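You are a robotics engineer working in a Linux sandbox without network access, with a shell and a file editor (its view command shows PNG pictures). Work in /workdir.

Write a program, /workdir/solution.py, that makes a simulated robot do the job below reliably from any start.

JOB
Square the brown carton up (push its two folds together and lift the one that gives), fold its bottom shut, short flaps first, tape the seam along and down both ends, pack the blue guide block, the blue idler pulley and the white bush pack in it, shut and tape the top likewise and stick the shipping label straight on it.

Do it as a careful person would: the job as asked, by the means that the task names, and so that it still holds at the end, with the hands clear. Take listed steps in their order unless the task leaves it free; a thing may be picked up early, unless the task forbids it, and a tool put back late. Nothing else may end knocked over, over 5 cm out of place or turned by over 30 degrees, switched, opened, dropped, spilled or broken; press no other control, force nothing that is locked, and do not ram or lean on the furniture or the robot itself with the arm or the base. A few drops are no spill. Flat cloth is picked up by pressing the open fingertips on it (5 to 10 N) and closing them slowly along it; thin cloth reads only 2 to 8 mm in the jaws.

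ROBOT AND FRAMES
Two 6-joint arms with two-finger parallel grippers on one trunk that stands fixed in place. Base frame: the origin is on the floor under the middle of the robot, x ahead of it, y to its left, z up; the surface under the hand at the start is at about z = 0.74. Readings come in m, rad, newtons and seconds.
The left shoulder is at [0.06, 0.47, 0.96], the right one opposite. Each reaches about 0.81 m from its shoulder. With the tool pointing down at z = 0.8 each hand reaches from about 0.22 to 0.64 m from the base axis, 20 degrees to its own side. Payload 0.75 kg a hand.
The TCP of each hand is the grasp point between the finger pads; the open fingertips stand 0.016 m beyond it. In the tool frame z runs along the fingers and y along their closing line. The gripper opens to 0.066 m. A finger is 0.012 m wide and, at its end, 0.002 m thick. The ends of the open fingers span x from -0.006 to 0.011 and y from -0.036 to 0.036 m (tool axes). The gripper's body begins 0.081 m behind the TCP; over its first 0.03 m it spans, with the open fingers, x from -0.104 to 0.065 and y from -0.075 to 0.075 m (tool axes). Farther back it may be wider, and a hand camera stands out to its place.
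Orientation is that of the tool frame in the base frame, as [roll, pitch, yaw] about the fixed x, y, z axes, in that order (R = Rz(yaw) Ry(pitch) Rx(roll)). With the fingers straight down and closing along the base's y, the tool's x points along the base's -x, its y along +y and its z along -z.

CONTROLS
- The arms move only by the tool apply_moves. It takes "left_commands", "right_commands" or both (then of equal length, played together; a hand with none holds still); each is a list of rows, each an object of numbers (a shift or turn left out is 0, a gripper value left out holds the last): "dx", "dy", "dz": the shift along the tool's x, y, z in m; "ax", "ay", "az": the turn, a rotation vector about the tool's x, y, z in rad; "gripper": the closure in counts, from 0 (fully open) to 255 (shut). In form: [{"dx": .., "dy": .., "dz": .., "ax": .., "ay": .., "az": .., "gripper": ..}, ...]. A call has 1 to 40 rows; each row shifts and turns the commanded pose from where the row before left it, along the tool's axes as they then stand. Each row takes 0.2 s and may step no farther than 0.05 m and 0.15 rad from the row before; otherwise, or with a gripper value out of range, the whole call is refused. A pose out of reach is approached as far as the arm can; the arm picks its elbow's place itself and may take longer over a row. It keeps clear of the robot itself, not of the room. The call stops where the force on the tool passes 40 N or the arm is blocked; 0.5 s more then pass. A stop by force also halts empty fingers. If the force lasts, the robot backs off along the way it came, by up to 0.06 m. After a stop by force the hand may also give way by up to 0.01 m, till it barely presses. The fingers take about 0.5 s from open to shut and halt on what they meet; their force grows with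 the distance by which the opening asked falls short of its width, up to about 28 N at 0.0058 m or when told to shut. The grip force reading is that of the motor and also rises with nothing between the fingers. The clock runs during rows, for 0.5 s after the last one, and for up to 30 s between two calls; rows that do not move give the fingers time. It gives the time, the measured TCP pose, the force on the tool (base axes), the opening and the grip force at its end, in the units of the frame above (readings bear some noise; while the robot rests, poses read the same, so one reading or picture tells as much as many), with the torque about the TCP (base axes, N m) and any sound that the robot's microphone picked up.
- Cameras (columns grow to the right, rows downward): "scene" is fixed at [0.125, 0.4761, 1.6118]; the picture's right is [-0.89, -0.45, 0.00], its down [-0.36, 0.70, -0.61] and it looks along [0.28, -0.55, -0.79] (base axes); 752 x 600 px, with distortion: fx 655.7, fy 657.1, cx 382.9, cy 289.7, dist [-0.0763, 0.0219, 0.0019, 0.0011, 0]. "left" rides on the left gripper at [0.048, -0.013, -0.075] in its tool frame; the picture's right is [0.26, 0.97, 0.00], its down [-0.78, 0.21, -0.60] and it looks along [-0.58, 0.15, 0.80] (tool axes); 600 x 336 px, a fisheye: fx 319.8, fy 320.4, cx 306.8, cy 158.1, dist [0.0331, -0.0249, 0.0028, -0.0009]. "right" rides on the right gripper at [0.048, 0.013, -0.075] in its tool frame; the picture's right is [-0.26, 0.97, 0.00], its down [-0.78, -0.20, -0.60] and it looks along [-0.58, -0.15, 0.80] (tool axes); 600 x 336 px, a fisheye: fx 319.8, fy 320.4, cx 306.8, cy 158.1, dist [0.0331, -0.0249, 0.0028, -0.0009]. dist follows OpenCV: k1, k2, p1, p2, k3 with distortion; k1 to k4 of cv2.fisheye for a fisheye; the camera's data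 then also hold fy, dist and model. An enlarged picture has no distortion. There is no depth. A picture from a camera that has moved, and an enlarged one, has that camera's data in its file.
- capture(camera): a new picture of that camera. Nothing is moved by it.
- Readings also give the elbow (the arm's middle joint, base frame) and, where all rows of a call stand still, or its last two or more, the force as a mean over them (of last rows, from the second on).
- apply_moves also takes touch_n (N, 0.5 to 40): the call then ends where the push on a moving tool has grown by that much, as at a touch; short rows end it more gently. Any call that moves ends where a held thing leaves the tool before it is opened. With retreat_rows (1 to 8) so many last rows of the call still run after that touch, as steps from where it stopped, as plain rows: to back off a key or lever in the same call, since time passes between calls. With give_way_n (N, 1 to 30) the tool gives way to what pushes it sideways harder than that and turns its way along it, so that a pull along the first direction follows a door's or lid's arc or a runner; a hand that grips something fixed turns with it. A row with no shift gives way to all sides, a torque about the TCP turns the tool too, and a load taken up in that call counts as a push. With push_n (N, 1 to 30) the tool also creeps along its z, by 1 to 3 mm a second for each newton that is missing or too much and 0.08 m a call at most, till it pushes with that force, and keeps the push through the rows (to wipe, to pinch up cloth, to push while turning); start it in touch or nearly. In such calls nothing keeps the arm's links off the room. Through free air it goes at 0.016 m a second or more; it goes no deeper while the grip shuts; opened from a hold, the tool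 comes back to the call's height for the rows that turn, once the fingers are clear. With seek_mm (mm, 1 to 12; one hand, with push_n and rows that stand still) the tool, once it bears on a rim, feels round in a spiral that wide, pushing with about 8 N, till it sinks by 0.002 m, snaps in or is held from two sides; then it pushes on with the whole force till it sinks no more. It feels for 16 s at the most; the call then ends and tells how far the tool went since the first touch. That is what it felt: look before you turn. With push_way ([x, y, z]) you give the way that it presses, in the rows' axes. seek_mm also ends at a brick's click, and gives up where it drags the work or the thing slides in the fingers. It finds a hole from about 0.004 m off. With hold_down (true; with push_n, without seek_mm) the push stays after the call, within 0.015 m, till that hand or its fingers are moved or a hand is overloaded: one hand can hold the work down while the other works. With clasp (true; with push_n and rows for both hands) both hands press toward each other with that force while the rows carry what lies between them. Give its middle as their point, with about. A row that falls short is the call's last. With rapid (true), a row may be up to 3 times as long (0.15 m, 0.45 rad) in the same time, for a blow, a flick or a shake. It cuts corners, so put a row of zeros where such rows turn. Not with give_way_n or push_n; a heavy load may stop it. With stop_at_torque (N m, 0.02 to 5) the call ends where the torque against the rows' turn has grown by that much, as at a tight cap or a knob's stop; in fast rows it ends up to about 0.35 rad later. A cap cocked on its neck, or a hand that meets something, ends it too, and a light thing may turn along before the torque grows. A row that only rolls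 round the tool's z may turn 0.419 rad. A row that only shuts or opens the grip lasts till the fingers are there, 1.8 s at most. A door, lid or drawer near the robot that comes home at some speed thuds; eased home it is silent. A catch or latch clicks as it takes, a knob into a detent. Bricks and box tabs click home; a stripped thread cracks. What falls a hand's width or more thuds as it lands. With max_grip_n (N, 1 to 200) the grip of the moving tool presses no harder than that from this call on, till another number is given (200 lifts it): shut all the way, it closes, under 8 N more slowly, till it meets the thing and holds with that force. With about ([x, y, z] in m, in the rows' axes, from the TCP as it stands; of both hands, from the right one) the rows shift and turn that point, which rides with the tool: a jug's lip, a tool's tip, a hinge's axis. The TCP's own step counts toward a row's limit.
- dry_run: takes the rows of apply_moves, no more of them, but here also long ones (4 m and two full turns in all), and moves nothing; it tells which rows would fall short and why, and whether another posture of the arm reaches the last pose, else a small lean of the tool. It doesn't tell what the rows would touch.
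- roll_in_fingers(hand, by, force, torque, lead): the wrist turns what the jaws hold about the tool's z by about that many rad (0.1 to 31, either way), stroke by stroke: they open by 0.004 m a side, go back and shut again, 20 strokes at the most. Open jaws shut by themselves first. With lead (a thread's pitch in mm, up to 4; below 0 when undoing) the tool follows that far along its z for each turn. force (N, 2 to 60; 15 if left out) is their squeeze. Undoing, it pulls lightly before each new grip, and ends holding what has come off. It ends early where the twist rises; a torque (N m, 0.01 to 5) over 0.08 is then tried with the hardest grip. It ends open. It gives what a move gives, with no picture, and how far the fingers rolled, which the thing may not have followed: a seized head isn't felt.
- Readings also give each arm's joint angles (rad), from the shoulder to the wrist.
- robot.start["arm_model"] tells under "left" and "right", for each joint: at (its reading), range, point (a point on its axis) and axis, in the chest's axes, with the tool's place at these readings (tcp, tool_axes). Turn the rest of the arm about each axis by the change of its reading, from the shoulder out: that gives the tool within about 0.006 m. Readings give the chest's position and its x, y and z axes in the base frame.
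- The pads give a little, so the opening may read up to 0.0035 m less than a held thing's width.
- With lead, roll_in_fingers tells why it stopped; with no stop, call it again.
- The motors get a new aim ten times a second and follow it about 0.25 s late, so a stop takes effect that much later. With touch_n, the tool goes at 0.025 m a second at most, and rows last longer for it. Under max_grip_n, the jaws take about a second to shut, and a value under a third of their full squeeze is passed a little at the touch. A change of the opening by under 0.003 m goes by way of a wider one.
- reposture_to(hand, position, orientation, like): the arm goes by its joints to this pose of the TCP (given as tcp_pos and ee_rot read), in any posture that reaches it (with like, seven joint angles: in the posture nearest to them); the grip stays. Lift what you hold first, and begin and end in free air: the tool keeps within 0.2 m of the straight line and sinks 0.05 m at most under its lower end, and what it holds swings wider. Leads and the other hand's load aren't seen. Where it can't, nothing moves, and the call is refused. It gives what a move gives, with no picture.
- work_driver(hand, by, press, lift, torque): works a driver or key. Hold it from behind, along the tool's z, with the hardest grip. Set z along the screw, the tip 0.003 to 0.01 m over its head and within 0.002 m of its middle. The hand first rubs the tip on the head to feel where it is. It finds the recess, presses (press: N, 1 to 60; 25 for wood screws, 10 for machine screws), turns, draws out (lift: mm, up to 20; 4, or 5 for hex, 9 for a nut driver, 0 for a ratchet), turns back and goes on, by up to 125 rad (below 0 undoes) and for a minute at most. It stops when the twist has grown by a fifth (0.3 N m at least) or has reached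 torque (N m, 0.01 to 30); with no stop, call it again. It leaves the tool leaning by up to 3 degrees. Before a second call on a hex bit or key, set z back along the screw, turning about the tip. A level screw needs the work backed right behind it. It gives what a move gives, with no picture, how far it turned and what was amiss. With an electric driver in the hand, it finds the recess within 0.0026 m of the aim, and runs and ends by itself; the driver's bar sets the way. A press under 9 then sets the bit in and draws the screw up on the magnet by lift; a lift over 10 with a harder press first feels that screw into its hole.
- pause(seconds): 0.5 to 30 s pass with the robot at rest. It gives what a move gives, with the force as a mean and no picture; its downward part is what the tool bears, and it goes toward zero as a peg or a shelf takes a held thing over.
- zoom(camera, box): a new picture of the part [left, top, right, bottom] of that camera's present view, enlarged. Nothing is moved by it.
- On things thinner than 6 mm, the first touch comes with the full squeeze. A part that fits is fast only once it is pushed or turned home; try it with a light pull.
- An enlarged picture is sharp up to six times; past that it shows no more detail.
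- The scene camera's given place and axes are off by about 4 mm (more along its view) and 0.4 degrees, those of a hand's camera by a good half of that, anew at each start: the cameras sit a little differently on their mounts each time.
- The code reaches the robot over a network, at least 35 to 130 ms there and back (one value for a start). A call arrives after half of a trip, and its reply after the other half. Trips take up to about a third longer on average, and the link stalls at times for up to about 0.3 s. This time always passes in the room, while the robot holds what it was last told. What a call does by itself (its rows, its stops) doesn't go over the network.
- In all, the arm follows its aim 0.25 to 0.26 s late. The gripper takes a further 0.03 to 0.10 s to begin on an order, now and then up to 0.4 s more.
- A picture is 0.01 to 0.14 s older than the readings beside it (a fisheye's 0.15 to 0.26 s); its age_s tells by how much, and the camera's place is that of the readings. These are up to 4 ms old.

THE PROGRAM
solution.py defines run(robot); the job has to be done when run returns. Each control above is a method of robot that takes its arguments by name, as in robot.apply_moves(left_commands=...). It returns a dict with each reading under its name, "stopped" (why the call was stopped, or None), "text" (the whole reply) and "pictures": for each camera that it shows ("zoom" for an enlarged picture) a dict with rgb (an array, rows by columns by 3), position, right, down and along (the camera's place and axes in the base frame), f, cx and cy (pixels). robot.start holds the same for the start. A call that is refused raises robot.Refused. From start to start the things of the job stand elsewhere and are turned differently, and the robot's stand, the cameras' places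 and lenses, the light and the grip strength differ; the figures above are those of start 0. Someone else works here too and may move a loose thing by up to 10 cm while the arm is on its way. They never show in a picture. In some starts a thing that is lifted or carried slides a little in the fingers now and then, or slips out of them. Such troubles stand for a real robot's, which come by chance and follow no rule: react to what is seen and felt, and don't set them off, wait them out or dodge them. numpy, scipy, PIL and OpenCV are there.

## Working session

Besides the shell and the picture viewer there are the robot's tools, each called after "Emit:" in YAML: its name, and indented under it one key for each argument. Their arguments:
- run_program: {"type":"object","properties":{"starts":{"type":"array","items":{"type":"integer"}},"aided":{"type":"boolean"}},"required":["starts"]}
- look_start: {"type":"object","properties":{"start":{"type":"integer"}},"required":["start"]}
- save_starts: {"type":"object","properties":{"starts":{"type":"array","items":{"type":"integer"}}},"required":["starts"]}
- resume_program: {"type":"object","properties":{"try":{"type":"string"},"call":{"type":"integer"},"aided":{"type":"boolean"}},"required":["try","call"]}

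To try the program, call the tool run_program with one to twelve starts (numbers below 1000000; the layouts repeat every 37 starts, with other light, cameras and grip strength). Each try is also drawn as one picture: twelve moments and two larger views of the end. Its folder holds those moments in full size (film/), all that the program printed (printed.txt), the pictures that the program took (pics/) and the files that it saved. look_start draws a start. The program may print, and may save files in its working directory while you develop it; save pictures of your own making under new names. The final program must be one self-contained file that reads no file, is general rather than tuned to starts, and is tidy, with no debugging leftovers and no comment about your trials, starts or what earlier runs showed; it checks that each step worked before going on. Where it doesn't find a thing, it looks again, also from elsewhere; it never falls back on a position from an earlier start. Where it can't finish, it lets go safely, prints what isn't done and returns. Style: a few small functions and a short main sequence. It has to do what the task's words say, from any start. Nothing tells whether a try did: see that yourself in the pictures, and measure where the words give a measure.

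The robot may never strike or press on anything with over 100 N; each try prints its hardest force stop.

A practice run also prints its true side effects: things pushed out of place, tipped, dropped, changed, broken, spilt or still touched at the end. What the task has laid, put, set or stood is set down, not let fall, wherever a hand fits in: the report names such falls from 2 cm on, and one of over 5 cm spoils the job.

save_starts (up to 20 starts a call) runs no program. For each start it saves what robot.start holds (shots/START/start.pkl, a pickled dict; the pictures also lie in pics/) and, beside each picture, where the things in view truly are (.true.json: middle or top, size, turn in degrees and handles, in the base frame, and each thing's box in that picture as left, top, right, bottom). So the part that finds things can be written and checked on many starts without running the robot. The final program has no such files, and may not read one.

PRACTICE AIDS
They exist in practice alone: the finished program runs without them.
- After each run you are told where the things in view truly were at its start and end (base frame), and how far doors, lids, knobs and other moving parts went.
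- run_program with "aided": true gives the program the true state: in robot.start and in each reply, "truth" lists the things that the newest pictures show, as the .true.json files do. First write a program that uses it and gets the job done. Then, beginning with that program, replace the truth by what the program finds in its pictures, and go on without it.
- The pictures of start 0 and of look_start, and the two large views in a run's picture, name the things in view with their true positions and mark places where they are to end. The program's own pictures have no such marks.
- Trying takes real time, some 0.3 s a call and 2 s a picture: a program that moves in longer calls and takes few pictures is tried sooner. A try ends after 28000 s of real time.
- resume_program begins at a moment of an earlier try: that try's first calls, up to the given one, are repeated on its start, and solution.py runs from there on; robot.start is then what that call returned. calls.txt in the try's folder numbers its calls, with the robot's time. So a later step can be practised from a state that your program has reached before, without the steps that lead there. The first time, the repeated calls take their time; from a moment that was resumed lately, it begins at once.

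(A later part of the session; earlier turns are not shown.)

Emit:
run_program:
  starts: [39,44,146,147,148,149,150,151,152,153,154,155]
  aided: true

```text
start 39: the program ran to its end; ended at 1358 s after 527 calls; force stops 0; side effects: none; picture: runs/126_start39/film.png
truly, at the start (base frame, m): brown carton middle [0.467, -0.154, 0.742], turned -82.0 degrees; blue guide block middle [0.414, 0.124, 0.754], turned -44.0 degrees; brown carton inside top [0.423, -0.161, 0.828], turned -82.0 degrees; blue idler pulley middle [0.547, 0.26, 0.753], turned 0.0 degrees; white bush pack middle [0.551, 0.092, 0.755], turned 87.0 degrees; shipping label middle [0.646, 0.09, 0.815], turned -75.0 degrees; brown carton front bottom flap middle [0.374, -0.168, 0.742], turned to 0.0 degrees (shut 90.0, open 0.0); brown carton left bottom flap middle [0.373, -0.133, 0.749], turned to 0.0 degrees (shut 90.0, open 0.0); brown carton back bottom flap middle [0.399, -0.336, 0.752], turned to 0.0 degrees (shut 90.0, open 0.0); brown carton left wall middle [0.462, -0.12, 0.749], turned to 2.0 degrees (shut 90.0, open 0.0); brown carton back wall middle [0.492, -0.322, 0.752], turned to 178.0 degrees (shut 90.0, open 0.0); brown carton left top flap middle [0.551, -0.107, 0.749], turned to 0.0 degrees (shut 90.0, open 0.0); brown carton front top flap middle [0.56, -0.141, 0.742], turned to 0.0 degrees (shut 90.0, open 0.0); brown carton back top flap middle [0.585, -0.309, 0.752], turned to 0.0 degrees (shut 90.0, open 0.0)
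truly, at the end (base frame, m): brown carton middle [0.465, -0.105, 0.792], turned -52.0 degrees; shipping label middle [0.436, -0.139, 0.845], turned -143.0 degrees; red tape gun middle [0.632, -0.544, 0.769], turned 5.0 degrees; brown carton right wall middle [0.473, -0.256, 0.792], turned to 88.7 degrees (shut 90.0, open 0.0); brown carton right top flap middle [0.446, -0.222, 0.839], turned to 90.0 degrees (shut 90.0, open 0.0); brown carton back top flap middle [0.364, -0.188, 0.843], turned to 90.1 degrees (shut 90.0, open 0.0); brown carton back wall middle [0.33, -0.215, 0.792], turned to 91.3 degrees (shut 90.0, open 0.0); brown carton front top flap middle [0.431, -0.132, 0.843], turned to 90.3 degrees (shut 90.0, open 0.0)
truly, parts that move: brown carton front bottom flap turns from 90 (shut) to 0 (open) degrees: 0 at the start, 0 to 90.4 on the way, 90 at the end; brown carton left bottom flap turns from 90 (shut) to 0 (open) degrees: 0 at the start, 0 to 150.7 on the way, 89.8 at the end; brown carton back bottom flap turns from 90 (shut) to 0 (open) degrees: 0 at the start, 0 to 90.5 on the way, 90 at the end; brown carton left wall turns from 90 (shut) to 0 (open) degrees: 2 at the start, 2 to 135 on the way, 88.7 at the end; brown carton back wall turns from 90 (shut) to 0 (open) degrees: 178 at the start, 45 to 178 on the way, 91.3 at the end; brown carton left top flap turns from 90 (shut) to 0 (open) degrees: 0 at the start, 0 to 150.7 on the way, 91.9 at the end; brown carton front top flap turns from 90 (shut) to 0 (open) degrees: 0 at the start, -0.6 to 90.4 on the way, 90.3 at the end; brown carton back top flap turns from 90 (shut) to 0 (open) degrees: 0 at the start, -2.1 to 90.3 on the way, 90.1 at the end
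DONE 1358s call 527 C 398,-160,792 y38 up90 p0 w89 bt90 ft90 rt90

start 44: the program ran to its end; ended at 1288 s after 509 calls; force stops 0; side effects: none; picture: runs/126_start44/film.png
truly, at the start (base frame, m): blue guide block middle [0.336, 0.079, 0.754], turned 101.0 degrees; brown carton inside top [0.468, -0.148, 0.828], turned -94.0 degrees; blue idler pulley middle [0.432, 0.199, 0.753], turned 135.0 degrees; white bush pack middle [0.479, 0.063, 0.755], turned 103.0 degrees; shipping label middle [0.585, 0.12, 0.815], turned -90.0 degrees; brown carton front bottom flap middle [0.419, -0.145, 0.742], turned to 0.0 degrees (shut 90.0, open 0.0); brown carton left bottom flap middle [0.425, -0.11, 0.749], turned to 0.0 degrees (shut 90.0, open 0.0); brown carton back bottom flap middle [0.408, -0.314, 0.752], turned to 0.0 degrees (shut 90.0, open 0.0); brown carton left wall middle [0.514, -0.116, 0.749], turned to 2.0 degrees (shut 90.0, open 0.0); brown carton right bottom flap middle [0.409, -0.349, 0.745], turned to -0.0 degrees (shut 90.0, open 0.0); brown carton back wall middle [0.501, -0.32, 0.752], turned to 178.0 degrees (shut 90.0, open 0.0); brown carton right wall middle [0.499, -0.355, 0.745], turned to 2.0 degrees (shut 90.0, open 0.0); brown carton left top flap middle [0.604, -0.121, 0.749], turned to 0.0 degrees (shut 90.0, open 0.0); brown carton front top flap middle [0.606, -0.157, 0.742], turned to 0.0 degrees (shut 90.0, open 0.0); brown carton back top flap middle [0.595, -0.326, 0.752], turned to 0.0 degrees (shut 90.0, open 0.0); label feeder middle [0.611, 0.12, 0.777], turned -90.0 degrees
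truly, at the end (base frame, m): brown carton middle [0.461, -0.112, 0.792], turned -53.0 degrees; shipping label middle [0.425, -0.14, 0.845], turned -143.0 degrees; red tape gun middle [0.482, -0.535, 0.769], turned 10.0 degrees; brown carton right top flap middle [0.439, -0.228, 0.839], turned to 90.0 degrees (shut 90.0, open 0.0); brown carton right wall middle [0.466, -0.263, 0.792], turned to 88.8 degrees (shut 90.0, open 0.0); brown carton back top flap middle [0.359, -0.193, 0.843], turned to 90.0 degrees (shut 90.0, open 0.0); brown carton back wall middle [0.324, -0.218, 0.792], turned to 91.2 degrees (shut 90.0, open 0.0); brown carton front top flap middle [0.427, -0.138, 0.843], turned to 90.3 degrees (shut 90.0, open 0.0); brown carton left top flap middle [0.346, -0.102, 0.838], turned to 91.9 degrees (shut 90.0, open 0.0)
truly, parts that move: brown carton front bottom flap turns from 90 (shut) to 0 (open) degrees: 0 at the start, 0 to 90.3 on the way, 90 at the end; brown carton left bottom flap turns from 90 (shut) to 0 (open) degrees: 0 at the start, 0 to 150.5 on the way, 89.8 at the end; brown carton back bottom flap turns from 90 (shut) to 0 (open) degrees: 0 at the start, 0 to 90.4 on the way, 90 at the end; brown carton left wall turns from 90 (shut) to 0 (open) degrees: 2 at the start, 2 to 135 on the way, 88.8 at the end; brown carton right bottom flap turns from 90 (shut) to 0 (open) degrees: -0 at the start, -0 to 155.3 on the way, 89.7 at the end; brown carton back wall turns from 90 (shut) to 0 (open) degrees: 178 at the start, 45 to 178 on the way, 91.2 at the end; brown carton right wall turns from 90 (shut) to 0 (open) degrees: 2 at the start, 2 to 135 on the way, 88.8 at the end; brown carton left top flap turns from 90 (shut) to 0 (open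) degrees: 0 at the start, 0 to 150.8 on the way, 91.9 at the end
DONE 1288s call 509 C 393,-165,792 y37 up90 p0 w89 bt90 ft90 lt91 rt90

start 146: the program ran to its end; ended at 1596 s after 639 calls; force stops 1, the hardest at 47 N; side effects: blue guide block was let fall 3 cm into its place; picture: runs/126_start146/film.png
truly, at the start (base frame, m): brown carton middle [0.471, -0.071, 0.742], turned -84.0 degrees; blue guide block middle [0.477, 0.097, 0.754], turned 92.0 degrees; brown carton inside top [0.427, -0.076, 0.829], turned -84.0 degrees; blue idler pulley middle [0.345, 0.13, 0.753], turned -32.0 degrees; white bush pack middle [0.459, 0.184, 0.755], turned 50.0 degrees; shipping label middle [0.576, 0.24, 0.815], turned -79.0 degrees; brown carton left bottom flap middle [0.378, -0.046, 0.749], turned to 0.0 degrees (shut 90.0, open 0.0); brown carton front bottom flap middle [0.378, -0.081, 0.742], turned to 0.0 degrees (shut 90.0, open 0.0); brown carton left wall middle [0.467, -0.036, 0.749], turned to 2.0 degrees (shut 90.0, open 0.0); brown carton back bottom flap middle [0.397, -0.25, 0.752], turned to 0.0 degrees (shut 90.0, open 0.0); brown carton back wall middle [0.49, -0.24, 0.752], turned to 178.0 degrees (shut 90.0, open 0.0); brown carton left top flap middle [0.557, -0.026, 0.749], turned to 0.0 degrees (shut 90.0, open 0.0); brown carton front top flap middle [0.564, -0.061, 0.742], turned to 0.0 degrees (shut 90.0, open 0.0); brown carton back top flap middle [0.583, -0.229, 0.752], turned to 0.0 degrees (shut 90.0, open 0.0); label feeder middle [0.602, 0.245, 0.777], turned -79.0 degrees; red tape gun middle [0.477, -0.434, 0.769], turned 19.0 degrees
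truly, at the end (base frame, m): brown carton middle [0.454, -0.108, 0.792], turned -50.0 degrees; shipping label middle [0.421, -0.139, 0.845], turned -141.0 degrees; red tape gun middle [0.479, -0.433, 0.769], turned 19.0 degrees; brown carton right top flap middle [0.439, -0.226, 0.839], turned to 90.0 degrees (shut 90.0, open 0.0); brown carton right wall middle [0.467, -0.258, 0.792], turned to 89.2 degrees (shut 90.0, open 0.0); brown carton back top flap middle [0.356, -0.194, 0.843], turned to 90.0 degrees (shut 90.0, open 0.0); brown carton back wall middle [0.323, -0.222, 0.792], turned to 90.8 degrees (shut 90.0, open 0.0); brown carton front top flap middle [0.421, -0.136, 0.843], turned to 90.3 degrees (shut 90.0, open 0.0); brown carton left wall middle [0.31, -0.072, 0.792], turned to 89.2 degrees (shut 90.0, open 0.0); leaflet middle [0.794, -0.295, 0.873], turned -100.0 degrees
truly, parts that move: brown carton left bottom flap turns from 90 (shut) to 0 (open) degrees: 0 at the start, 0 to 149.7 on the way, 89.8 at the end; brown carton front bottom flap turns from 90 (shut) to 0 (open) degrees: 0 at the start, 0 to 90.3 on the way, 90 at the end; brown carton left wall turns from 90 (shut) to 0 (open) degrees: 2 at the start, 2 to 134.8 on the way, 89.2 at the end; brown carton back bottom flap turns from 90 (shut) to 0 (open) degrees: 0 at the start, 0 to 90.4 on the way, 90 at the end; brown carton back wall turns from 90 (shut) to 0 (open) degrees: 178 at the start, 45.2 to 178 on the way, 90.8 at the end; brown carton left top flap turns from 90 (shut) to 0 (open) degrees: 0 at the start, 0 to 135.3 on the way, 90 at the end; brown carton front top flap turns from 90 (shut) to 0 (open) degrees: 0 at the start, 0 to 90.3 on the way, 90.3 at the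 end; brown carton back top flap turns from 90 (shut) to 0 (open) degrees: 0 at the start, -0.3 to 90.3 on the way, 90 at the end
  ! call 126 set_aside<clear_goods stopped in row 6 (left hand): the force on the tool passed its limit at 47 N {}
RETRY step 2 call 168: the bush pack is not to be seen
DONE 1596s call 639 C 389,-165,792 y40 up90 p0 w89 bt90 ft90 lt90 rt90

start 147: the program ran to its end; ended at 1370 s after 572 calls; force stops 0; side effects: none; picture: runs/126_start147/film.png
truly, at the start (base frame, m): brown carton middle [0.385, -0.167, 0.742], turned -79.0 degrees; blue guide block middle [0.477, 0.075, 0.754], turned 43.0 degrees; brown carton inside top [0.342, -0.176, 0.828], turned -79.0 degrees; blue idler pulley middle [0.326, 0.017, 0.753], turned -51.0 degrees; white bush pack middle [0.464, 0.192, 0.755], turned 165.0 degrees; shipping label middle [0.631, 0.084, 0.815], turned -114.0 degrees; brown carton front bottom flap middle [0.293, -0.185, 0.742], turned to 0.0 degrees (shut 90.0, open 0.0); brown carton left bottom flap middle [0.29, -0.15, 0.749], turned to 0.0 degrees (shut 90.0, open 0.0); brown carton left wall middle [0.379, -0.133, 0.749], turned to 2.0 degrees (shut 90.0, open 0.0); brown carton back wall middle [0.418, -0.334, 0.752], turned to 178.0 degrees (shut 90.0, open 0.0); brown carton back bottom flap middle [0.325, -0.352, 0.752], turned to 0.0 degrees (shut 90.0, open 0.0); brown carton left top flap middle [0.467, -0.116, 0.749], turned to 0.0 degrees (shut 90.0, open 0.0); brown carton front top flap middle [0.478, -0.15, 0.742], turned to 0.0 degrees (shut 90.0, open 0.0); brown carton right bottom flap middle [0.336, -0.386, 0.745], turned to -0.0 degrees (shut 90.0, open 0.0); brown carton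 right wall middle [0.424, -0.369, 0.745], turned to 2.0 degrees (shut 90.0, open 0.0); brown carton back top flap middle [0.51, -0.316, 0.752], turned to 0.0 degrees (shut 90.0, open 0.0)
truly, at the end (base frame, m): brown carton middle [0.463, -0.11, 0.792], turned -53.0 degrees; shipping label middle [0.427, -0.139, 0.845], turned -143.0 degrees; red tape gun middle [0.595, -0.586, 0.769], turned 15.0 degrees; brown carton right wall middle [0.467, -0.261, 0.792], turned to 88.8 degrees (shut 90.0, open 0.0); brown carton right top flap middle [0.441, -0.227, 0.839], turned to 90.0 degrees (shut 90.0, open 0.0); brown carton back top flap middle [0.36, -0.191, 0.843], turned to 90.0 degrees (shut 90.0, open 0.0); leaflet middle [0.886, -0.309, 0.873], turned -92.0 degrees
truly, parts that move: brown carton front bottom flap turns from 90 (shut) to 0 (open) degrees: 0 at the start, 0 to 90.3 on the way, 90 at the end; brown carton left bottom flap turns from 90 (shut) to 0 (open) degrees: 0 at the start, 0 to 150.3 on the way, 89.8 at the end; brown carton left wall turns from 90 (shut) to 0 (open) degrees: 2 at the start, 2 to 135 on the way, 88.8 at the end; brown carton back wall turns from 90 (shut) to 0 (open) degrees: 178 at the start, 45 to 178 on the way, 91.2 at the end; brown carton back bottom flap turns from 90 (shut) to 0 (open) degrees: 0 at the start, 0 to 90.4 on the way, 90 at the end; brown carton left top flap turns from 90 (shut) to 0 (open) degrees: 0 at the start, 0 to 149.5 on the way, 91.1 at the end; brown carton front top flap turns from 90 (shut) to 0 (open) degrees: 0 at the start, -0.4 to 90.3 on the way, 90.3 at the end; brown carton right bottom flap turns from 90 (shut) to 0 (open) degrees: -0 at the start, -0 to 152.9 on the way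, 89.7 at the end
  ! call 378 pick<fetch stopped in row 12 (left hand): the held thing left the tool {}
  ! call 490 lay_gun<put_gun stopped in row 40 (right hand): the held thing left the tool {'heard': 'thud'}
DONE 1370s call 572 C 394,-163,792 y37 up90 p0 w89 bt90 rt90

start 148: the program ran to its end; ended at 1170 s after 489 calls; force stops 0; side effects: none; picture: runs/126_start148/film.png
truly, at the start (base frame, m): brown carton middle [0.42, -0.065, 0.742], turned -90.0 degrees; blue guide block middle [0.428, 0.128, 0.754], turned 54.0 degrees; brown carton inside top [0.375, -0.065, 0.828], turned -90.0 degrees; blue idler pulley middle [0.288, 0.258, 0.753], turned -99.0 degrees; white bush pack middle [0.464, 0.295, 0.755], turned 99.0 degrees; shipping label middle [0.535, 0.17, 0.815], turned -90.0 degrees; brown carton back wall middle [0.42, -0.235, 0.752], turned to 178.0 degrees (shut 90.0, open 0.0); brown carton back bottom flap middle [0.326, -0.235, 0.752], turned to 0.0 degrees (shut 90.0, open 0.0); brown carton left wall middle [0.42, -0.03, 0.749], turned to 2.0 degrees (shut 90.0, open 0.0); brown carton front bottom flap middle [0.326, -0.065, 0.742], turned to 0.0 degrees (shut 90.0, open 0.0); brown carton left bottom flap middle [0.33, -0.03, 0.749], turned to 0.0 degrees (shut 90.0, open 0.0); brown carton back top flap middle [0.514, -0.235, 0.752], turned to 0.0 degrees (shut 90.0, open 0.0); brown carton front top flap middle [0.514, -0.065, 0.742], turned to 0.0 degrees (shut 90.0, open 0.0); brown carton left top flap middle [0.51, -0.03, 0.749], turned to 0.0 degrees (shut 90.0, open 0.0); label feeder middle [0.561, 0.17, 0.777], turned -90.0 degrees; red tape gun middle [0.434, -0.486, 0.769], turned 10.0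 degrees
truly, at the end (base frame, m): brown carton middle [0.468, -0.103, 0.792], turned -52.0 degrees; shipping label middle [0.431, -0.136, 0.845], turned -143.0 degrees; red tape gun middle [0.436, -0.483, 0.769], turned 10.0 degrees; brown carton right top flap middle [0.448, -0.221, 0.839], turned to 90.0 degrees (shut 90.0, open 0.0); brown carton right wall middle [0.474, -0.254, 0.792], turned to 88.8 degrees (shut 90.0, open 0.0); brown carton back top flap middle [0.367, -0.186, 0.843], turned to 90.0 degrees (shut 90.0, open 0.0); brown carton back wall middle [0.332, -0.212, 0.792], turned to 91.2 degrees (shut 90.0, open 0.0); brown carton front top flap middle [0.434, -0.13, 0.843], turned to 90.3 degrees (shut 90.0, open 0.0); brown carton left top flap middle [0.353, -0.095, 0.839], turned to 90.7 degrees (shut 90.0, open 0.0); brown carton left wall middle [0.326, -0.061, 0.792], turned to 88.8 degrees (shut 90.0, open 0.0)
truly, parts that move: brown carton back wall turns from 90 (shut) to 0 (open) degrees: 178 at the start, 45 to 178 on the way, 91.2 at the end; brown carton back bottom flap turns from 90 (shut) to 0 (open) degrees: 0 at the start, 0 to 90.4 on the way, 90 at the end; brown carton left wall turns from 90 (shut) to 0 (open) degrees: 2 at the start, 2 to 135 on the way, 88.8 at the end; brown carton front bottom flap turns from 90 (shut) to 0 (open) degrees: 0 at the start, 0 to 90.3 on the way, 90 at the end; brown carton left bottom flap turns from 90 (shut) to 0 (open) degrees: 0 at the start, 0 to 149.6 on the way, 89.7 at the end; brown carton back top flap turns from 90 (shut) to 0 (open) degrees: 0 at the start, -1 to 90.3 on the way, 90 at the end; brown carton front top flap turns from 90 (shut) to 0 (open) degrees: 0 at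 the start, -0.2 to 90.3 on the way, 90.3 at the end; brown carton left top flap turns from 90 (shut) to 0 (open) degrees: 0 at the start, 0 to 148.9 on the way, 90.7 at the end
DONE 1170s call 489 C 400,-158,792 y38 up90 p0 w89 bt90 ft90 lt90 rt90

start 149: the program ran to its end; ended at 1346 s after 546 calls; force stops 0; side effects: none; picture: runs/126_start149/film.png
truly, at the start (base frame, m): brown carton middle [0.45, -0.155, 0.742], turned -90.0 degrees; blue guide block middle [0.378, 0.03, 0.754], turned -68.0 degrees; brown carton inside top [0.406, -0.155, 0.828], turned -90.0 degrees; blue idler pulley middle [0.316, 0.17, 0.753], turned -32.0 degrees; white bush pack middle [0.354, 0.281, 0.755], turned -55.0 degrees; shipping label middle [0.543, 0.147, 0.815], turned -96.0 degrees; brown carton left bottom flap middle [0.36, -0.12, 0.749], turned to 0.0 degrees (shut 90.0, open 0.0); brown carton front bottom flap middle [0.356, -0.156, 0.742], turned to 0.0 degrees (shut 90.0, open 0.0); brown carton left wall middle [0.45, -0.12, 0.749], turned to 2.0 degrees (shut 90.0, open 0.0); brown carton back bottom flap middle [0.357, -0.325, 0.752], turned to 0.0 degrees (shut 90.0, open 0.0); label feeder middle [0.569, 0.145, 0.777], turned -96.0 degrees; brown carton right bottom flap middle [0.361, -0.361, 0.745], turned to -0.0 degrees (shut 90.0, open 0.0); brown carton back wall middle [0.451, -0.325, 0.752], turned to 178.0 degrees (shut 90.0, open 0.0); brown carton left top flap middle [0.54, -0.119, 0.749], turned to 0.0 degrees (shut 90.0, open 0.0); brown carton front top flap middle [0.544, -0.155, 0.742], turned to 0.0 degrees (shut 90.0, open 0.0); brown carton right wall middle [0.451, -0.36, 0.745], turned to 2.0 degrees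 (shut 90.0, open 0.0)
truly, at the end (base frame, m): brown carton middle [0.468, -0.108, 0.792], turned -53.0 degrees; shipping label middle [0.43, -0.136, 0.845], turned -143.0 degrees; red tape gun middle [0.496, -0.503, 0.769], turned 2.0 degrees; brown carton right top flap middle [0.446, -0.225, 0.839], turned to 90.0 degrees (shut 90.0, open 0.0); brown carton right wall middle [0.473, -0.259, 0.792], turned to 88.8 degrees (shut 90.0, open 0.0); brown carton back top flap middle [0.366, -0.189, 0.843], turned to 90.1 degrees (shut 90.0, open 0.0); brown carton back wall middle [0.331, -0.215, 0.792], turned to 91.2 degrees (shut 90.0, open 0.0); brown carton front top flap middle [0.434, -0.134, 0.843], turned to 90.3 degrees (shut 90.0, open 0.0); brown carton left top flap middle [0.353, -0.098, 0.838], turned to 91.4 degrees (shut 90.0, open 0.0)
truly, parts that move: brown carton left bottom flap turns from 90 (shut) to 0 (open) degrees: 0 at the start, 0 to 150.3 on the way, 89.8 at the end; brown carton front bottom flap turns from 90 (shut) to 0 (open) degrees: 0 at the start, 0 to 90.3 on the way, 90 at the end; brown carton left wall turns from 90 (shut) to 0 (open) degrees: 2 at the start, 2 to 135 on the way, 88.8 at the end; brown carton back bottom flap turns from 90 (shut) to 0 (open) degrees: 0 at the start, 0 to 90.4 on the way, 90 at the end; brown carton right bottom flap turns from 90 (shut) to 0 (open) degrees: -0 at the start, -0 to 156.9 on the way, 89.7 at the end; brown carton back wall turns from 90 (shut) to 0 (open) degrees: 178 at the start, 45 to 178 on the way, 91.2 at the end; brown carton left top flap turns from 90 (shut) to 0 (open) degrees: 0 at the start, 0 to 149.9 on the way, 91.4 at the end; brown carton front top flap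 turns from 90 (shut) to 0 (open) degrees: 0 at the start, -0.8 to 90.4 on the way, 90.3 at the end
  ! call 441 lay_gun<put_gun stopped in row 33 (right hand): the held thing left the tool {'heard': 'thud'}
DONE 1346s call 546 C 400,-162,792 y37 up90 p0 w89 bt90 ft90 lt91 rt90

start 150: the program ran to its end; ended at 1270 s after 520 calls; force stops 0; side effects: none; picture: runs/126_start150/film.png
truly, at the start (base frame, m): brown carton middle [0.467, -0.154, 0.742], turned -82.0 degrees; blue guide block middle [0.414, 0.124, 0.754], turned -44.0 degrees; brown carton inside top [0.423, -0.161, 0.828], turned -82.0 degrees; blue idler pulley middle [0.547, 0.26, 0.753], turned 0.0 degrees; white bush pack middle [0.551, 0.092, 0.755], turned 87.0 degrees; shipping label middle [0.646, 0.09, 0.815], turned -75.0 degrees; brown carton front bottom flap middle [0.374, -0.168, 0.742], turned to 0.0 degrees (shut 90.0, open 0.0); brown carton left bottom flap middle [0.373, -0.133, 0.749], turned to 0.0 degrees (shut 90.0, open 0.0); brown carton back bottom flap middle [0.399, -0.336, 0.752], turned to 0.0 degrees (shut 90.0, open 0.0); brown carton left wall middle [0.462, -0.12, 0.749], turned to 2.0 degrees (shut 90.0, open 0.0); brown carton back wall middle [0.492, -0.322, 0.752], turned to 178.0 degrees (shut 90.0, open 0.0); brown carton left top flap middle [0.551, -0.107, 0.749], turned to 0.0 degrees (shut 90.0, open 0.0); brown carton front top flap middle [0.56, -0.141, 0.742], turned to 0.0 degrees (shut 90.0, open 0.0); brown carton back top flap middle [0.585, -0.309, 0.752], turned to 0.0 degrees (shut 90.0, open 0.0); label feeder middle [0.671, 0.097, 0.777], turned -75.0 degrees
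truly, at the end (base frame, m): brown carton middle [0.465, -0.097, 0.792], turned -51.0 degrees; shipping label middle [0.435, -0.131, 0.845], turned -143.0 degrees; red tape gun middle [0.634, -0.542, 0.769], turned 6.0 degrees; brown carton right wall middle [0.474, -0.248, 0.792], turned to 89.0 degrees (shut 90.0, open 0.0); brown carton right top flap middle [0.446, -0.215, 0.839], turned to 90.3 degrees (shut 90.0, open 0.0); brown carton back top flap middle [0.364, -0.181, 0.843], turned to 90.0 degrees (shut 90.0, open 0.0); brown carton back wall middle [0.331, -0.208, 0.792], turned to 91.0 degrees (shut 90.0, open 0.0); brown carton front top flap middle [0.431, -0.124, 0.843], turned to 90.3 degrees (shut 90.0, open 0.0)
truly, parts that move: brown carton front bottom flap turns from 90 (shut) to 0 (open) degrees: 0 at the start, 0 to 90.5 on the way, 90 at the end; brown carton left bottom flap turns from 90 (shut) to 0 (open) degrees: 0 at the start, 0 to 147.7 on the way, 89.7 at the end; brown carton back bottom flap turns from 90 (shut) to 0 (open) degrees: 0 at the start, 0 to 90.6 on the way, 90 at the end; brown carton left wall turns from 90 (shut) to 0 (open) degrees: 2 at the start, 2 to 135 on the way, 89 at the end; brown carton back wall turns from 90 (shut) to 0 (open) degrees: 178 at the start, 45 to 178 on the way, 91 at the end; brown carton left top flap turns from 90 (shut) to 0 (open) degrees: 0 at the start, 0 to 151.3 on the way, 92.2 at the end; brown carton front top flap turns from 90 (shut) to 0 (open) degrees: 0 at the start, -1.6 to 90.4 on the way, 90.3 at the end; brown carton back top flap turns from 90 (shut) to 0 (open) degrees: 0 at the start, -0.7 to 90.3 on the way, 90 at the end
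DONE 1270s call 520 C 398,-153,792 y39 up90 p0 w89 bt90 ft90 rt90

start 151: the program ran to its end; ended at 514 s after 231 calls; force stops 0; side effects: none; picture: runs/126_start151/film.png
truly, at the start (base frame, m): brown carton middle [0.49, -0.172, 0.742], turned -75.0 degrees; blue guide block middle [0.449, 0.083, 0.754], turned -141.0 degrees; brown carton inside top [0.447, -0.184, 0.828], turned -75.0 degrees; blue idler pulley middle [0.318, 0.234, 0.753], turned 58.0 degrees; white bush pack middle [0.319, 0.038, 0.755], turned -160.0 degrees; shipping label middle [0.576, 0.068, 0.815], turned -78.0 degrees; brown carton back bottom flap middle [0.442, -0.36, 0.752], turned to 0.0 degrees (shut 90.0, open 0.0); brown carton back wall middle [0.533, -0.336, 0.752], turned to 178.0 degrees (shut 90.0, open 0.0); brown carton right bottom flap middle [0.455, -0.393, 0.745], turned to -0.0 degrees (shut 90.0, open 0.0); brown carton right wall middle [0.542, -0.371, 0.745], turned to 2.0 degrees (shut 90.0, open 0.0); brown carton front bottom flap middle [0.399, -0.196, 0.742], turned to 0.0 degrees (shut 90.0, open 0.0); brown carton back top flap middle [0.624, -0.312, 0.752], turned to 0.0 degrees (shut 90.0, open 0.0); brown carton left bottom flap middle [0.394, -0.161, 0.749], turned to 0.0 degrees (shut 90.0, open 0.0); brown carton left wall middle [0.481, -0.138, 0.749], turned to 2.0 degrees (shut 90.0, open 0.0); brown carton front top flap middle [0.581, -0.148, 0.742], turned to 0.0 degrees (shut 90.0, open 0.0); brown carton left top flap middle [0.568, -0.115, 0.749], turned to 0.0 degrees (shut 90.0, open 0.0)
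truly, at the end (base frame, m): brown carton middle [0.328, -0.212, 0.876], turned -50.0 degrees; blue guide block middle [0.486, 0.237, 0.754], turned 90.0 degrees; brown carton inside top [0.395, -0.156, 0.921], turned -50.0 degrees; blue idler pulley middle [0.318, 0.234, 0.753], turned 58.0 degrees; shipping label middle [0.576, 0.068, 0.815], turned -78.0 degrees; brown carton front bottom flap middle [0.328, -0.212, 0.97], turned to 0.2 degrees (shut 90.0, open 0.0); brown carton right bottom flap middle [0.448, -0.218, 0.918], turned to 96.3 degrees (shut 90.0, open 0.0); brown carton right wall middle [0.475, -0.251, 0.876], turned to 88.3 degrees (shut 90.0, open 0.0); red tape gun middle [0.508, -0.604, 0.769], turned -6.0 degrees; brown carton back bottom flap middle [0.438, -0.126, 0.954], turned to 52.1 degrees (shut 90.0, open 0.0); brown carton right top flap middle [0.475, -0.251, 0.787], turned to -0.0 degrees (shut 90.0, open 0.0); brown carton front top flap middle [0.328, -0.212, 0.783], turned to 0.2 degrees (shut 90.0, open 0.0); brown carton left bottom flap middle [0.345, -0.098, 0.921], turned to 92.4 degrees (shut 90.0, open 0.0); brown carton back wall middle [0.464, -0.104, 0.876], turned to 91.7 degrees (shut 90.0, open 0.0)
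truly, parts that move: brown carton back bottom flap turns from 90 (shut) to 0 (open) degrees: 0 at the start, 0 to 90.5 on the way, 52.1 at the end; brown carton back wall turns from 90 (shut) to 0 (open) degrees: 178 at the start, 45.1 to 178 on the way, 91.7 at the end; brown carton right bottom flap turns from 90 (shut) to 0 (open) degrees: -0 at the start, -0 to 157.6 on the way, 96.3 at the end; brown carton right wall turns from 90 (shut) to 0 (open) degrees: 2 at the start, 2 to 134.9 on the way, 88.3 at the end; brown carton front bottom flap turns from 90 (shut) to 0 (open) degrees: 0 at the start, 0 to 0.2 on the way, 0.2 at the end; brown carton back top flap turns from 90 (shut) to 0 (open) degrees: 0 at the start, 0 to 1.7 on the way, 1.3 at the end; brown carton left bottom flap turns from 90 (shut) to 0 (open) degrees: 0 at the start, 0 to 151.4 on the way, 92.4 at the end; brown carton left wall turns from 90 (shut) to 0 (open) degrees: 2 at the start, 2 to 134.9 on the way, 88.3 at the end
RETRY step 6 call 224: the left hand cannot work at [ 0.308 -0.062  0.897]
FAILED step 6 call 231 514s: the left hand cannot work at [ 0.308 -0.062  0.897] C 396,-158,876 y40 up-90 p-0 w88 bb52 lb92 rb96

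start 152: the program ran to its end; ended at 1263 s after 501 calls; force stops 0; side effects: none; picture: runs/126_start152/film.png
truly, at the start (base frame, m): brown carton middle [0.36, -0.084, 0.742], turned -58.0 degrees; blue guide block middle [0.453, 0.202, 0.754], turned -91.0 degrees; brown carton inside top [0.322, -0.108, 0.828], turned -58.0 degrees; blue idler pulley middle [0.298, 0.298, 0.753], turned 28.0 degrees; white bush pack middle [0.432, 0.282, 0.755], turned 14.0 degrees; shipping label middle [0.589, 0.118, 0.815], turned -125.0 degrees; brown carton left wall middle [0.341, -0.054, 0.749], turned to 2.0 degrees (shut 90.0, open 0.0); brown carton left bottom flap middle [0.265, -0.101, 0.749], turned to 0.0 degrees (shut 90.0, open 0.0); brown carton front bottom flap middle [0.28, -0.133, 0.742], turned to 0.0 degrees (shut 90.0, open 0.0); brown carton left top flap middle [0.418, -0.007, 0.749], turned to 0.0 degrees (shut 90.0, open 0.0); brown carton front top flap middle [0.44, -0.035, 0.742], turned to 0.0 degrees (shut 90.0, open 0.0); brown carton back wall middle [0.449, -0.229, 0.752], turned to 178.0 degrees (shut 90.0, open 0.0); brown carton back bottom flap middle [0.369, -0.278, 0.752], turned to 0.0 degrees (shut 90.0, open 0.0); brown carton back top flap middle [0.529, -0.179, 0.752], turned to 0.0 degrees (shut 90.0, open 0.0); label feeder middle [0.61, 0.103, 0.777], turned -125.0 degrees
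truly, at the end (base frame, m): brown carton middle [0.466, -0.112, 0.792], turned -52.0 degrees; shipping label middle [0.432, -0.147, 0.845], turned -143.0 degrees; red tape gun middle [0.551, -0.471, 0.769], turned 7.0 degrees; brown carton right top flap middle [0.446, -0.229, 0.839], turned to 90.1 degrees (shut 90.0, open 0.0); brown carton right wall middle [0.473, -0.263, 0.792], turned to 88.9 degrees (shut 90.0, open 0.0); brown carton back top flap middle [0.365, -0.195, 0.843], turned to 90.0 degrees (shut 90.0, open 0.0); brown carton back wall middle [0.331, -0.221, 0.792], turned to 91.1 degrees (shut 90.0, open 0.0); brown carton front top flap middle [0.432, -0.138, 0.843], turned to 90.3 degrees (shut 90.0, open 0.0); brown carton left top flap middle [0.35, -0.104, 0.838], turned to 91.7 degrees (shut 90.0, open 0.0)
truly, parts that move: brown carton left wall turns from 90 (shut) to 0 (open) degrees: 2 at the start, 2 to 135 on the way, 88.9 at the end; brown carton left bottom flap turns from 90 (shut) to 0 (open) degrees: 0 at the start, 0 to 151.7 on the way, 89.7 at the end; brown carton front bottom flap turns from 90 (shut) to 0 (open) degrees: 0 at the start, 0 to 90.4 on the way, 90 at the end; brown carton left top flap turns from 90 (shut) to 0 (open) degrees: 0 at the start, 0 to 150.4 on the way, 91.7 at the end; brown carton front top flap turns from 90 (shut) to 0 (open) degrees: 0 at the start, -0.1 to 90.4 on the way, 90.3 at the end; brown carton back wall turns from 90 (shut) to 0 (open) degrees: 178 at the start, 45 to 178 on the way, 91.1 at the end; brown carton back bottom flap turns from 90 (shut) to 0 (open) degrees: 0 at the start, 0 to 90.5 on the way, 90 at the end; brown carton back top flap turns from 90 (shut) to 0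 (open) degrees: 0 at the start, -0.6 to 90.3 on the way, 90 at the end
DONE 1263s call 501 C 398,-167,792 y38 up90 p0 w89 bt90 ft90 lt91 rt90

start 153: the program ran to its end; ended at 1228 s after 495 calls; force stops 0; side effects: none; picture: runs/126_start153/film.png
truly, at the start (base frame, m): brown carton middle [0.41, -0.029, 0.742], turned -76.0 degrees; blue guide block middle [0.357, 0.188, 0.754], turned 62.0 degrees; brown carton inside top [0.367, -0.04, 0.828], turned -76.0 degrees; blue idler pulley middle [0.416, 0.351, 0.753], turned 60.0 degrees; white bush pack middle [0.319, 0.318, 0.755], turned 113.0 degrees; shipping label middle [0.529, 0.192, 0.815], turned -82.0 degrees; brown carton left bottom flap middle [0.314, -0.016, 0.749], turned to 0.0 degrees (shut 90.0, open 0.0); brown carton front bottom flap middle [0.319, -0.051, 0.742], turned to 0.0 degrees (shut 90.0, open 0.0); brown carton left wall middle [0.401, 0.005, 0.749], turned to 2.0 degrees (shut 90.0, open 0.0); brown carton back bottom flap middle [0.36, -0.216, 0.752], turned to 0.0 degrees (shut 90.0, open 0.0); brown carton back wall middle [0.451, -0.194, 0.752], turned to 178.0 degrees (shut 90.0, open 0.0); brown carton left top flap middle [0.489, 0.027, 0.749], turned to 0.0 degrees (shut 90.0, open 0.0); label feeder middle [0.555, 0.196, 0.777], turned -82.0 degrees; brown carton front top flap middle [0.501, -0.006, 0.742], turned to 0.0 degrees (shut 90.0, open 0.0); brown carton back top flap middle [0.542, -0.171, 0.752], turned to 0.0 degrees (shut 90.0, open 0.0); red tape gun middle [0.46, -0.422, 0.769], turned 6.0 degrees
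truly, at the end (base frame, m): brown carton middle [0.454, -0.107, 0.792], turned -51.0 degrees; shipping label middle [0.415, -0.136, 0.845], turned -141.0 degrees; brown carton right top flap middle [0.436, -0.225, 0.839], turned to 90.0 degrees (shut 90.0, open 0.0); red tape gun middle [0.461, -0.42, 0.769], turned 12.0 degrees; brown carton right wall middle [0.464, -0.258, 0.792], turned to 88.8 degrees (shut 90.0, open 0.0); brown carton back top flap middle [0.355, -0.192, 0.843], turned to 90.0 degrees (shut 90.0, open 0.0); brown carton back wall middle [0.321, -0.219, 0.792], turned to 91.2 degrees (shut 90.0, open 0.0); brown carton front top flap middle [0.421, -0.135, 0.843], turned to 90.3 degrees (shut 90.0, open 0.0); brown carton left top flap middle [0.339, -0.101, 0.838], turned to 91.9 degrees (shut 90.0, open 0.0); brown carton left wall middle [0.311, -0.068, 0.792], turned to 88.8 degrees (shut 90.0, open 0.0)
truly, parts that move: brown carton left bottom flap turns from 90 (shut) to 0 (open) degrees: 0 at the start, 0 to 149.4 on the way, 89.8 at the end; brown carton front bottom flap turns from 90 (shut) to 0 (open) degrees: 0 at the start, 0 to 90.3 on the way, 90 at the end; brown carton left wall turns from 90 (shut) to 0 (open) degrees: 2 at the start, 2 to 135 on the way, 88.8 at the end; brown carton back bottom flap turns from 90 (shut) to 0 (open) degrees: 0 at the start, 0 to 90.5 on the way, 90 at the end; brown carton back wall turns from 90 (shut) to 0 (open) degrees: 178 at the start, 45 to 178 on the way, 91.2 at the end; brown carton left top flap turns from 90 (shut) to 0 (open) degrees: 0 at the start, 0 to 150.7 on the way, 91.9 at the end; brown carton front top flap turns from 90 (shut) to 0 (open) degrees: 0 at the start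, -0.6 to 90.4 on the way, 90.3 at the end; brown carton back top flap turns from 90 (shut) to 0 (open) degrees: 0 at the start, -1.1 to 90.3 on the way, 90 at the end
DONE 1228s call 495 C 388,-163,792 y39 up90 p0 w89 bt90 ft90 lt91 rt90

start 154: the program ran to its end; ended at 1220 s after 507 calls; force stops 0; side effects: none; picture: runs/126_start154/film.png
truly, at the start (base frame, m): brown carton middle [0.47, -0.165, 0.742], turned -90.0 degrees; blue guide block middle [0.43, 0.058, 0.754], turned 64.0 degrees; brown carton inside top [0.425, -0.165, 0.828], turned -90.0 degrees; blue idler pulley middle [0.343, 0.202, 0.753], turned 3.0 degrees; white bush pack middle [0.459, 0.184, 0.755], turned -126.0 degrees; shipping label middle [0.585, 0.07, 0.815], turned -90.0 degrees; brown carton left bottom flap middle [0.38, -0.13, 0.749], turned to 0.0 degrees (shut 90.0, open 0.0); brown carton front bottom flap middle [0.376, -0.165, 0.742], turned to 0.0 degrees (shut 90.0, open 0.0); brown carton left wall middle [0.47, -0.13, 0.749], turned to 2.0 degrees (shut 90.0, open 0.0); label feeder middle [0.611, 0.07, 0.777], turned -90.0 degrees; brown carton back bottom flap middle [0.376, -0.335, 0.752], turned to 0.0 degrees (shut 90.0, open 0.0); brown carton left top flap middle [0.56, -0.13, 0.749], turned to 0.0 degrees (shut 90.0, open 0.0); brown carton back wall middle [0.47, -0.335, 0.752], turned to 178.0 degrees (shut 90.0, open 0.0); brown carton right bottom flap middle [0.38, -0.37, 0.745], turned to -0.0 degrees (shut 90.0, open 0.0); brown carton front top flap middle [0.564, -0.165, 0.742], turned to 0.0 degrees (shut 90.0, open 0.0); brown carton right wall middle [0.47, -0.37, 0.745], turned to 2.0 degrees (shut 90.0,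 open 0.0)
truly, at the end (base frame, m): brown carton middle [0.459, -0.111, 0.792], turned -53.0 degrees; shipping label middle [0.423, -0.14, 0.845], turned -143.0 degrees; red tape gun middle [0.49, -0.591, 0.769], turned 14.0 degrees; brown carton right wall middle [0.464, -0.263, 0.792], turned to 87.8 degrees (shut 90.0, open 0.0); brown carton right top flap middle [0.437, -0.229, 0.837], turned to 92.5 degrees (shut 90.0, open 0.0); brown carton back top flap middle [0.358, -0.194, 0.843], turned to 90.0 degrees (shut 90.0, open 0.0); brown carton back wall middle [0.324, -0.22, 0.792], turned to 92.2 degrees (shut 90.0, open 0.0); brown carton front top flap middle [0.424, -0.137, 0.843], turned to 90.3 degrees (shut 90.0, open 0.0)
truly, parts that move: brown carton left bottom flap turns from 90 (shut) to 0 (open) degrees: 0 at the start, 0 to 150.6 on the way, 89.8 at the end; brown carton front bottom flap turns from 90 (shut) to 0 (open) degrees: 0 at the start, 0 to 90.4 on the way, 90 at the end; brown carton left wall turns from 90 (shut) to 0 (open) degrees: 2 at the start, 2 to 135 on the way, 87.8 at the end; brown carton back bottom flap turns from 90 (shut) to 0 (open) degrees: 0 at the start, 0 to 90.5 on the way, 90 at the end; brown carton left top flap turns from 90 (shut) to 0 (open) degrees: 0 at the start, 0 to 150.7 on the way, 91.9 at the end; brown carton back wall turns from 90 (shut) to 0 (open) degrees: 178 at the start, 45 to 178 on the way, 92.2 at the end; brown carton right bottom flap turns from 90 (shut) to 0 (open) degrees: -0 at the start, -0 to 158.2 on the way, 89.7 at the end; brown carton front top flap turns from 90 (shut) to 0 (open) degrees: 0 at the start, -0.3 to 90.4 on the way, 90.3 at the end
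DONE 1220s call 507 C 391,-165,792 y37 up90 p0 w88 bt90 ft90 rt92

start 155: the program ran to its end; ended at 1270 s after 514 calls; force stops 0; side effects: none; picture: runs/126_start155/film.png
truly, at the start (base frame, m): blue guide block middle [0.336, 0.079, 0.754], turned 101.0 degrees; brown carton inside top [0.468, -0.148, 0.828], turned -94.0 degrees; blue idler pulley middle [0.432, 0.199, 0.753], turned 135.0 degrees; white bush pack middle [0.479, 0.063, 0.755], turned 103.0 degrees; shipping label middle [0.585, 0.12, 0.815], turned -90.0 degrees; brown carton front bottom flap middle [0.419, -0.145, 0.742], turned to 0.0 degrees (shut 90.0, open 0.0); brown carton left bottom flap middle [0.425, -0.11, 0.749], turned to 0.0 degrees (shut 90.0, open 0.0); brown carton back bottom flap middle [0.408, -0.314, 0.752], turned to 0.0 degrees (shut 90.0, open 0.0); brown carton left wall middle [0.514, -0.116, 0.749], turned to 2.0 degrees (shut 90.0, open 0.0); brown carton right bottom flap middle [0.409, -0.349, 0.745], turned to -0.0 degrees (shut 90.0, open 0.0); brown carton back wall middle [0.501, -0.32, 0.752], turned to 178.0 degrees (shut 90.0, open 0.0); brown carton right wall middle [0.499, -0.355, 0.745], turned to 2.0 degrees (shut 90.0, open 0.0); brown carton left top flap middle [0.604, -0.121, 0.749], turned to 0.0 degrees (shut 90.0, open 0.0); brown carton front top flap middle [0.606, -0.157, 0.742], turned to 0.0 degrees (shut 90.0, open 0.0); brown carton back top flap middle [0.595, -0.326, 0.752], turned to 0.0 degrees (shut 90.0, open 0.0); label feeder middle [0.611, 0.12, 0.777], turned -90.0 degrees
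truly, at the end (base frame, m): brown carton middle [0.464, -0.11, 0.792], turned -53.0 degrees; shipping label middle [0.431, -0.139, 0.845], turned -143.0 degrees; red tape gun middle [0.483, -0.535, 0.769], turned 11.0 degrees; brown carton right top flap middle [0.443, -0.227, 0.839], turned to 90.1 degrees (shut 90.0, open 0.0); brown carton right wall middle [0.47, -0.261, 0.792], turned to 88.8 degrees (shut 90.0, open 0.0); brown carton back top flap middle [0.363, -0.192, 0.843], turned to 90.0 degrees (shut 90.0, open 0.0); brown carton back wall middle [0.328, -0.218, 0.792], turned to 91.2 degrees (shut 90.0, open 0.0); brown carton front top flap middle [0.43, -0.136, 0.843], turned to 90.3 degrees (shut 90.0, open 0.0); brown carton left top flap middle [0.349, -0.101, 0.838], turned to 92.0 degrees (shut 90.0, open 0.0)
truly, parts that move: brown carton front bottom flap turns from 90 (shut) to 0 (open) degrees: 0 at the start, 0 to 90.4 on the way, 90 at the end; brown carton left bottom flap turns from 90 (shut) to 0 (open) degrees: 0 at the start, 0 to 151.5 on the way, 89.8 at the end; brown carton back bottom flap turns from 90 (shut) to 0 (open) degrees: 0 at the start, 0 to 90.4 on the way, 90 at the end; brown carton left wall turns from 90 (shut) to 0 (open) degrees: 2 at the start, 2 to 135 on the way, 88.8 at the end; brown carton right bottom flap turns from 90 (shut) to 0 (open) degrees: -0 at the start, -0 to 156.7 on the way, 89.7 at the end; brown carton back wall turns from 90 (shut) to 0 (open) degrees: 178 at the start, 45 to 178 on the way, 91.2 at the end; brown carton right wall turns from 90 (shut) to 0 (open) degrees: 2 at the start, 2 to 135 on the way, 88.8 at the end; brown carton left top flap turns from 90 (shut) to 0 (open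) degrees: 0 at the start, 0 to 150.9 on the way, 92 at the end
DONE 1270s call 514 C 396,-164,792 y37 up90 p0 w89 bt90 ft90 lt92 rt90
```

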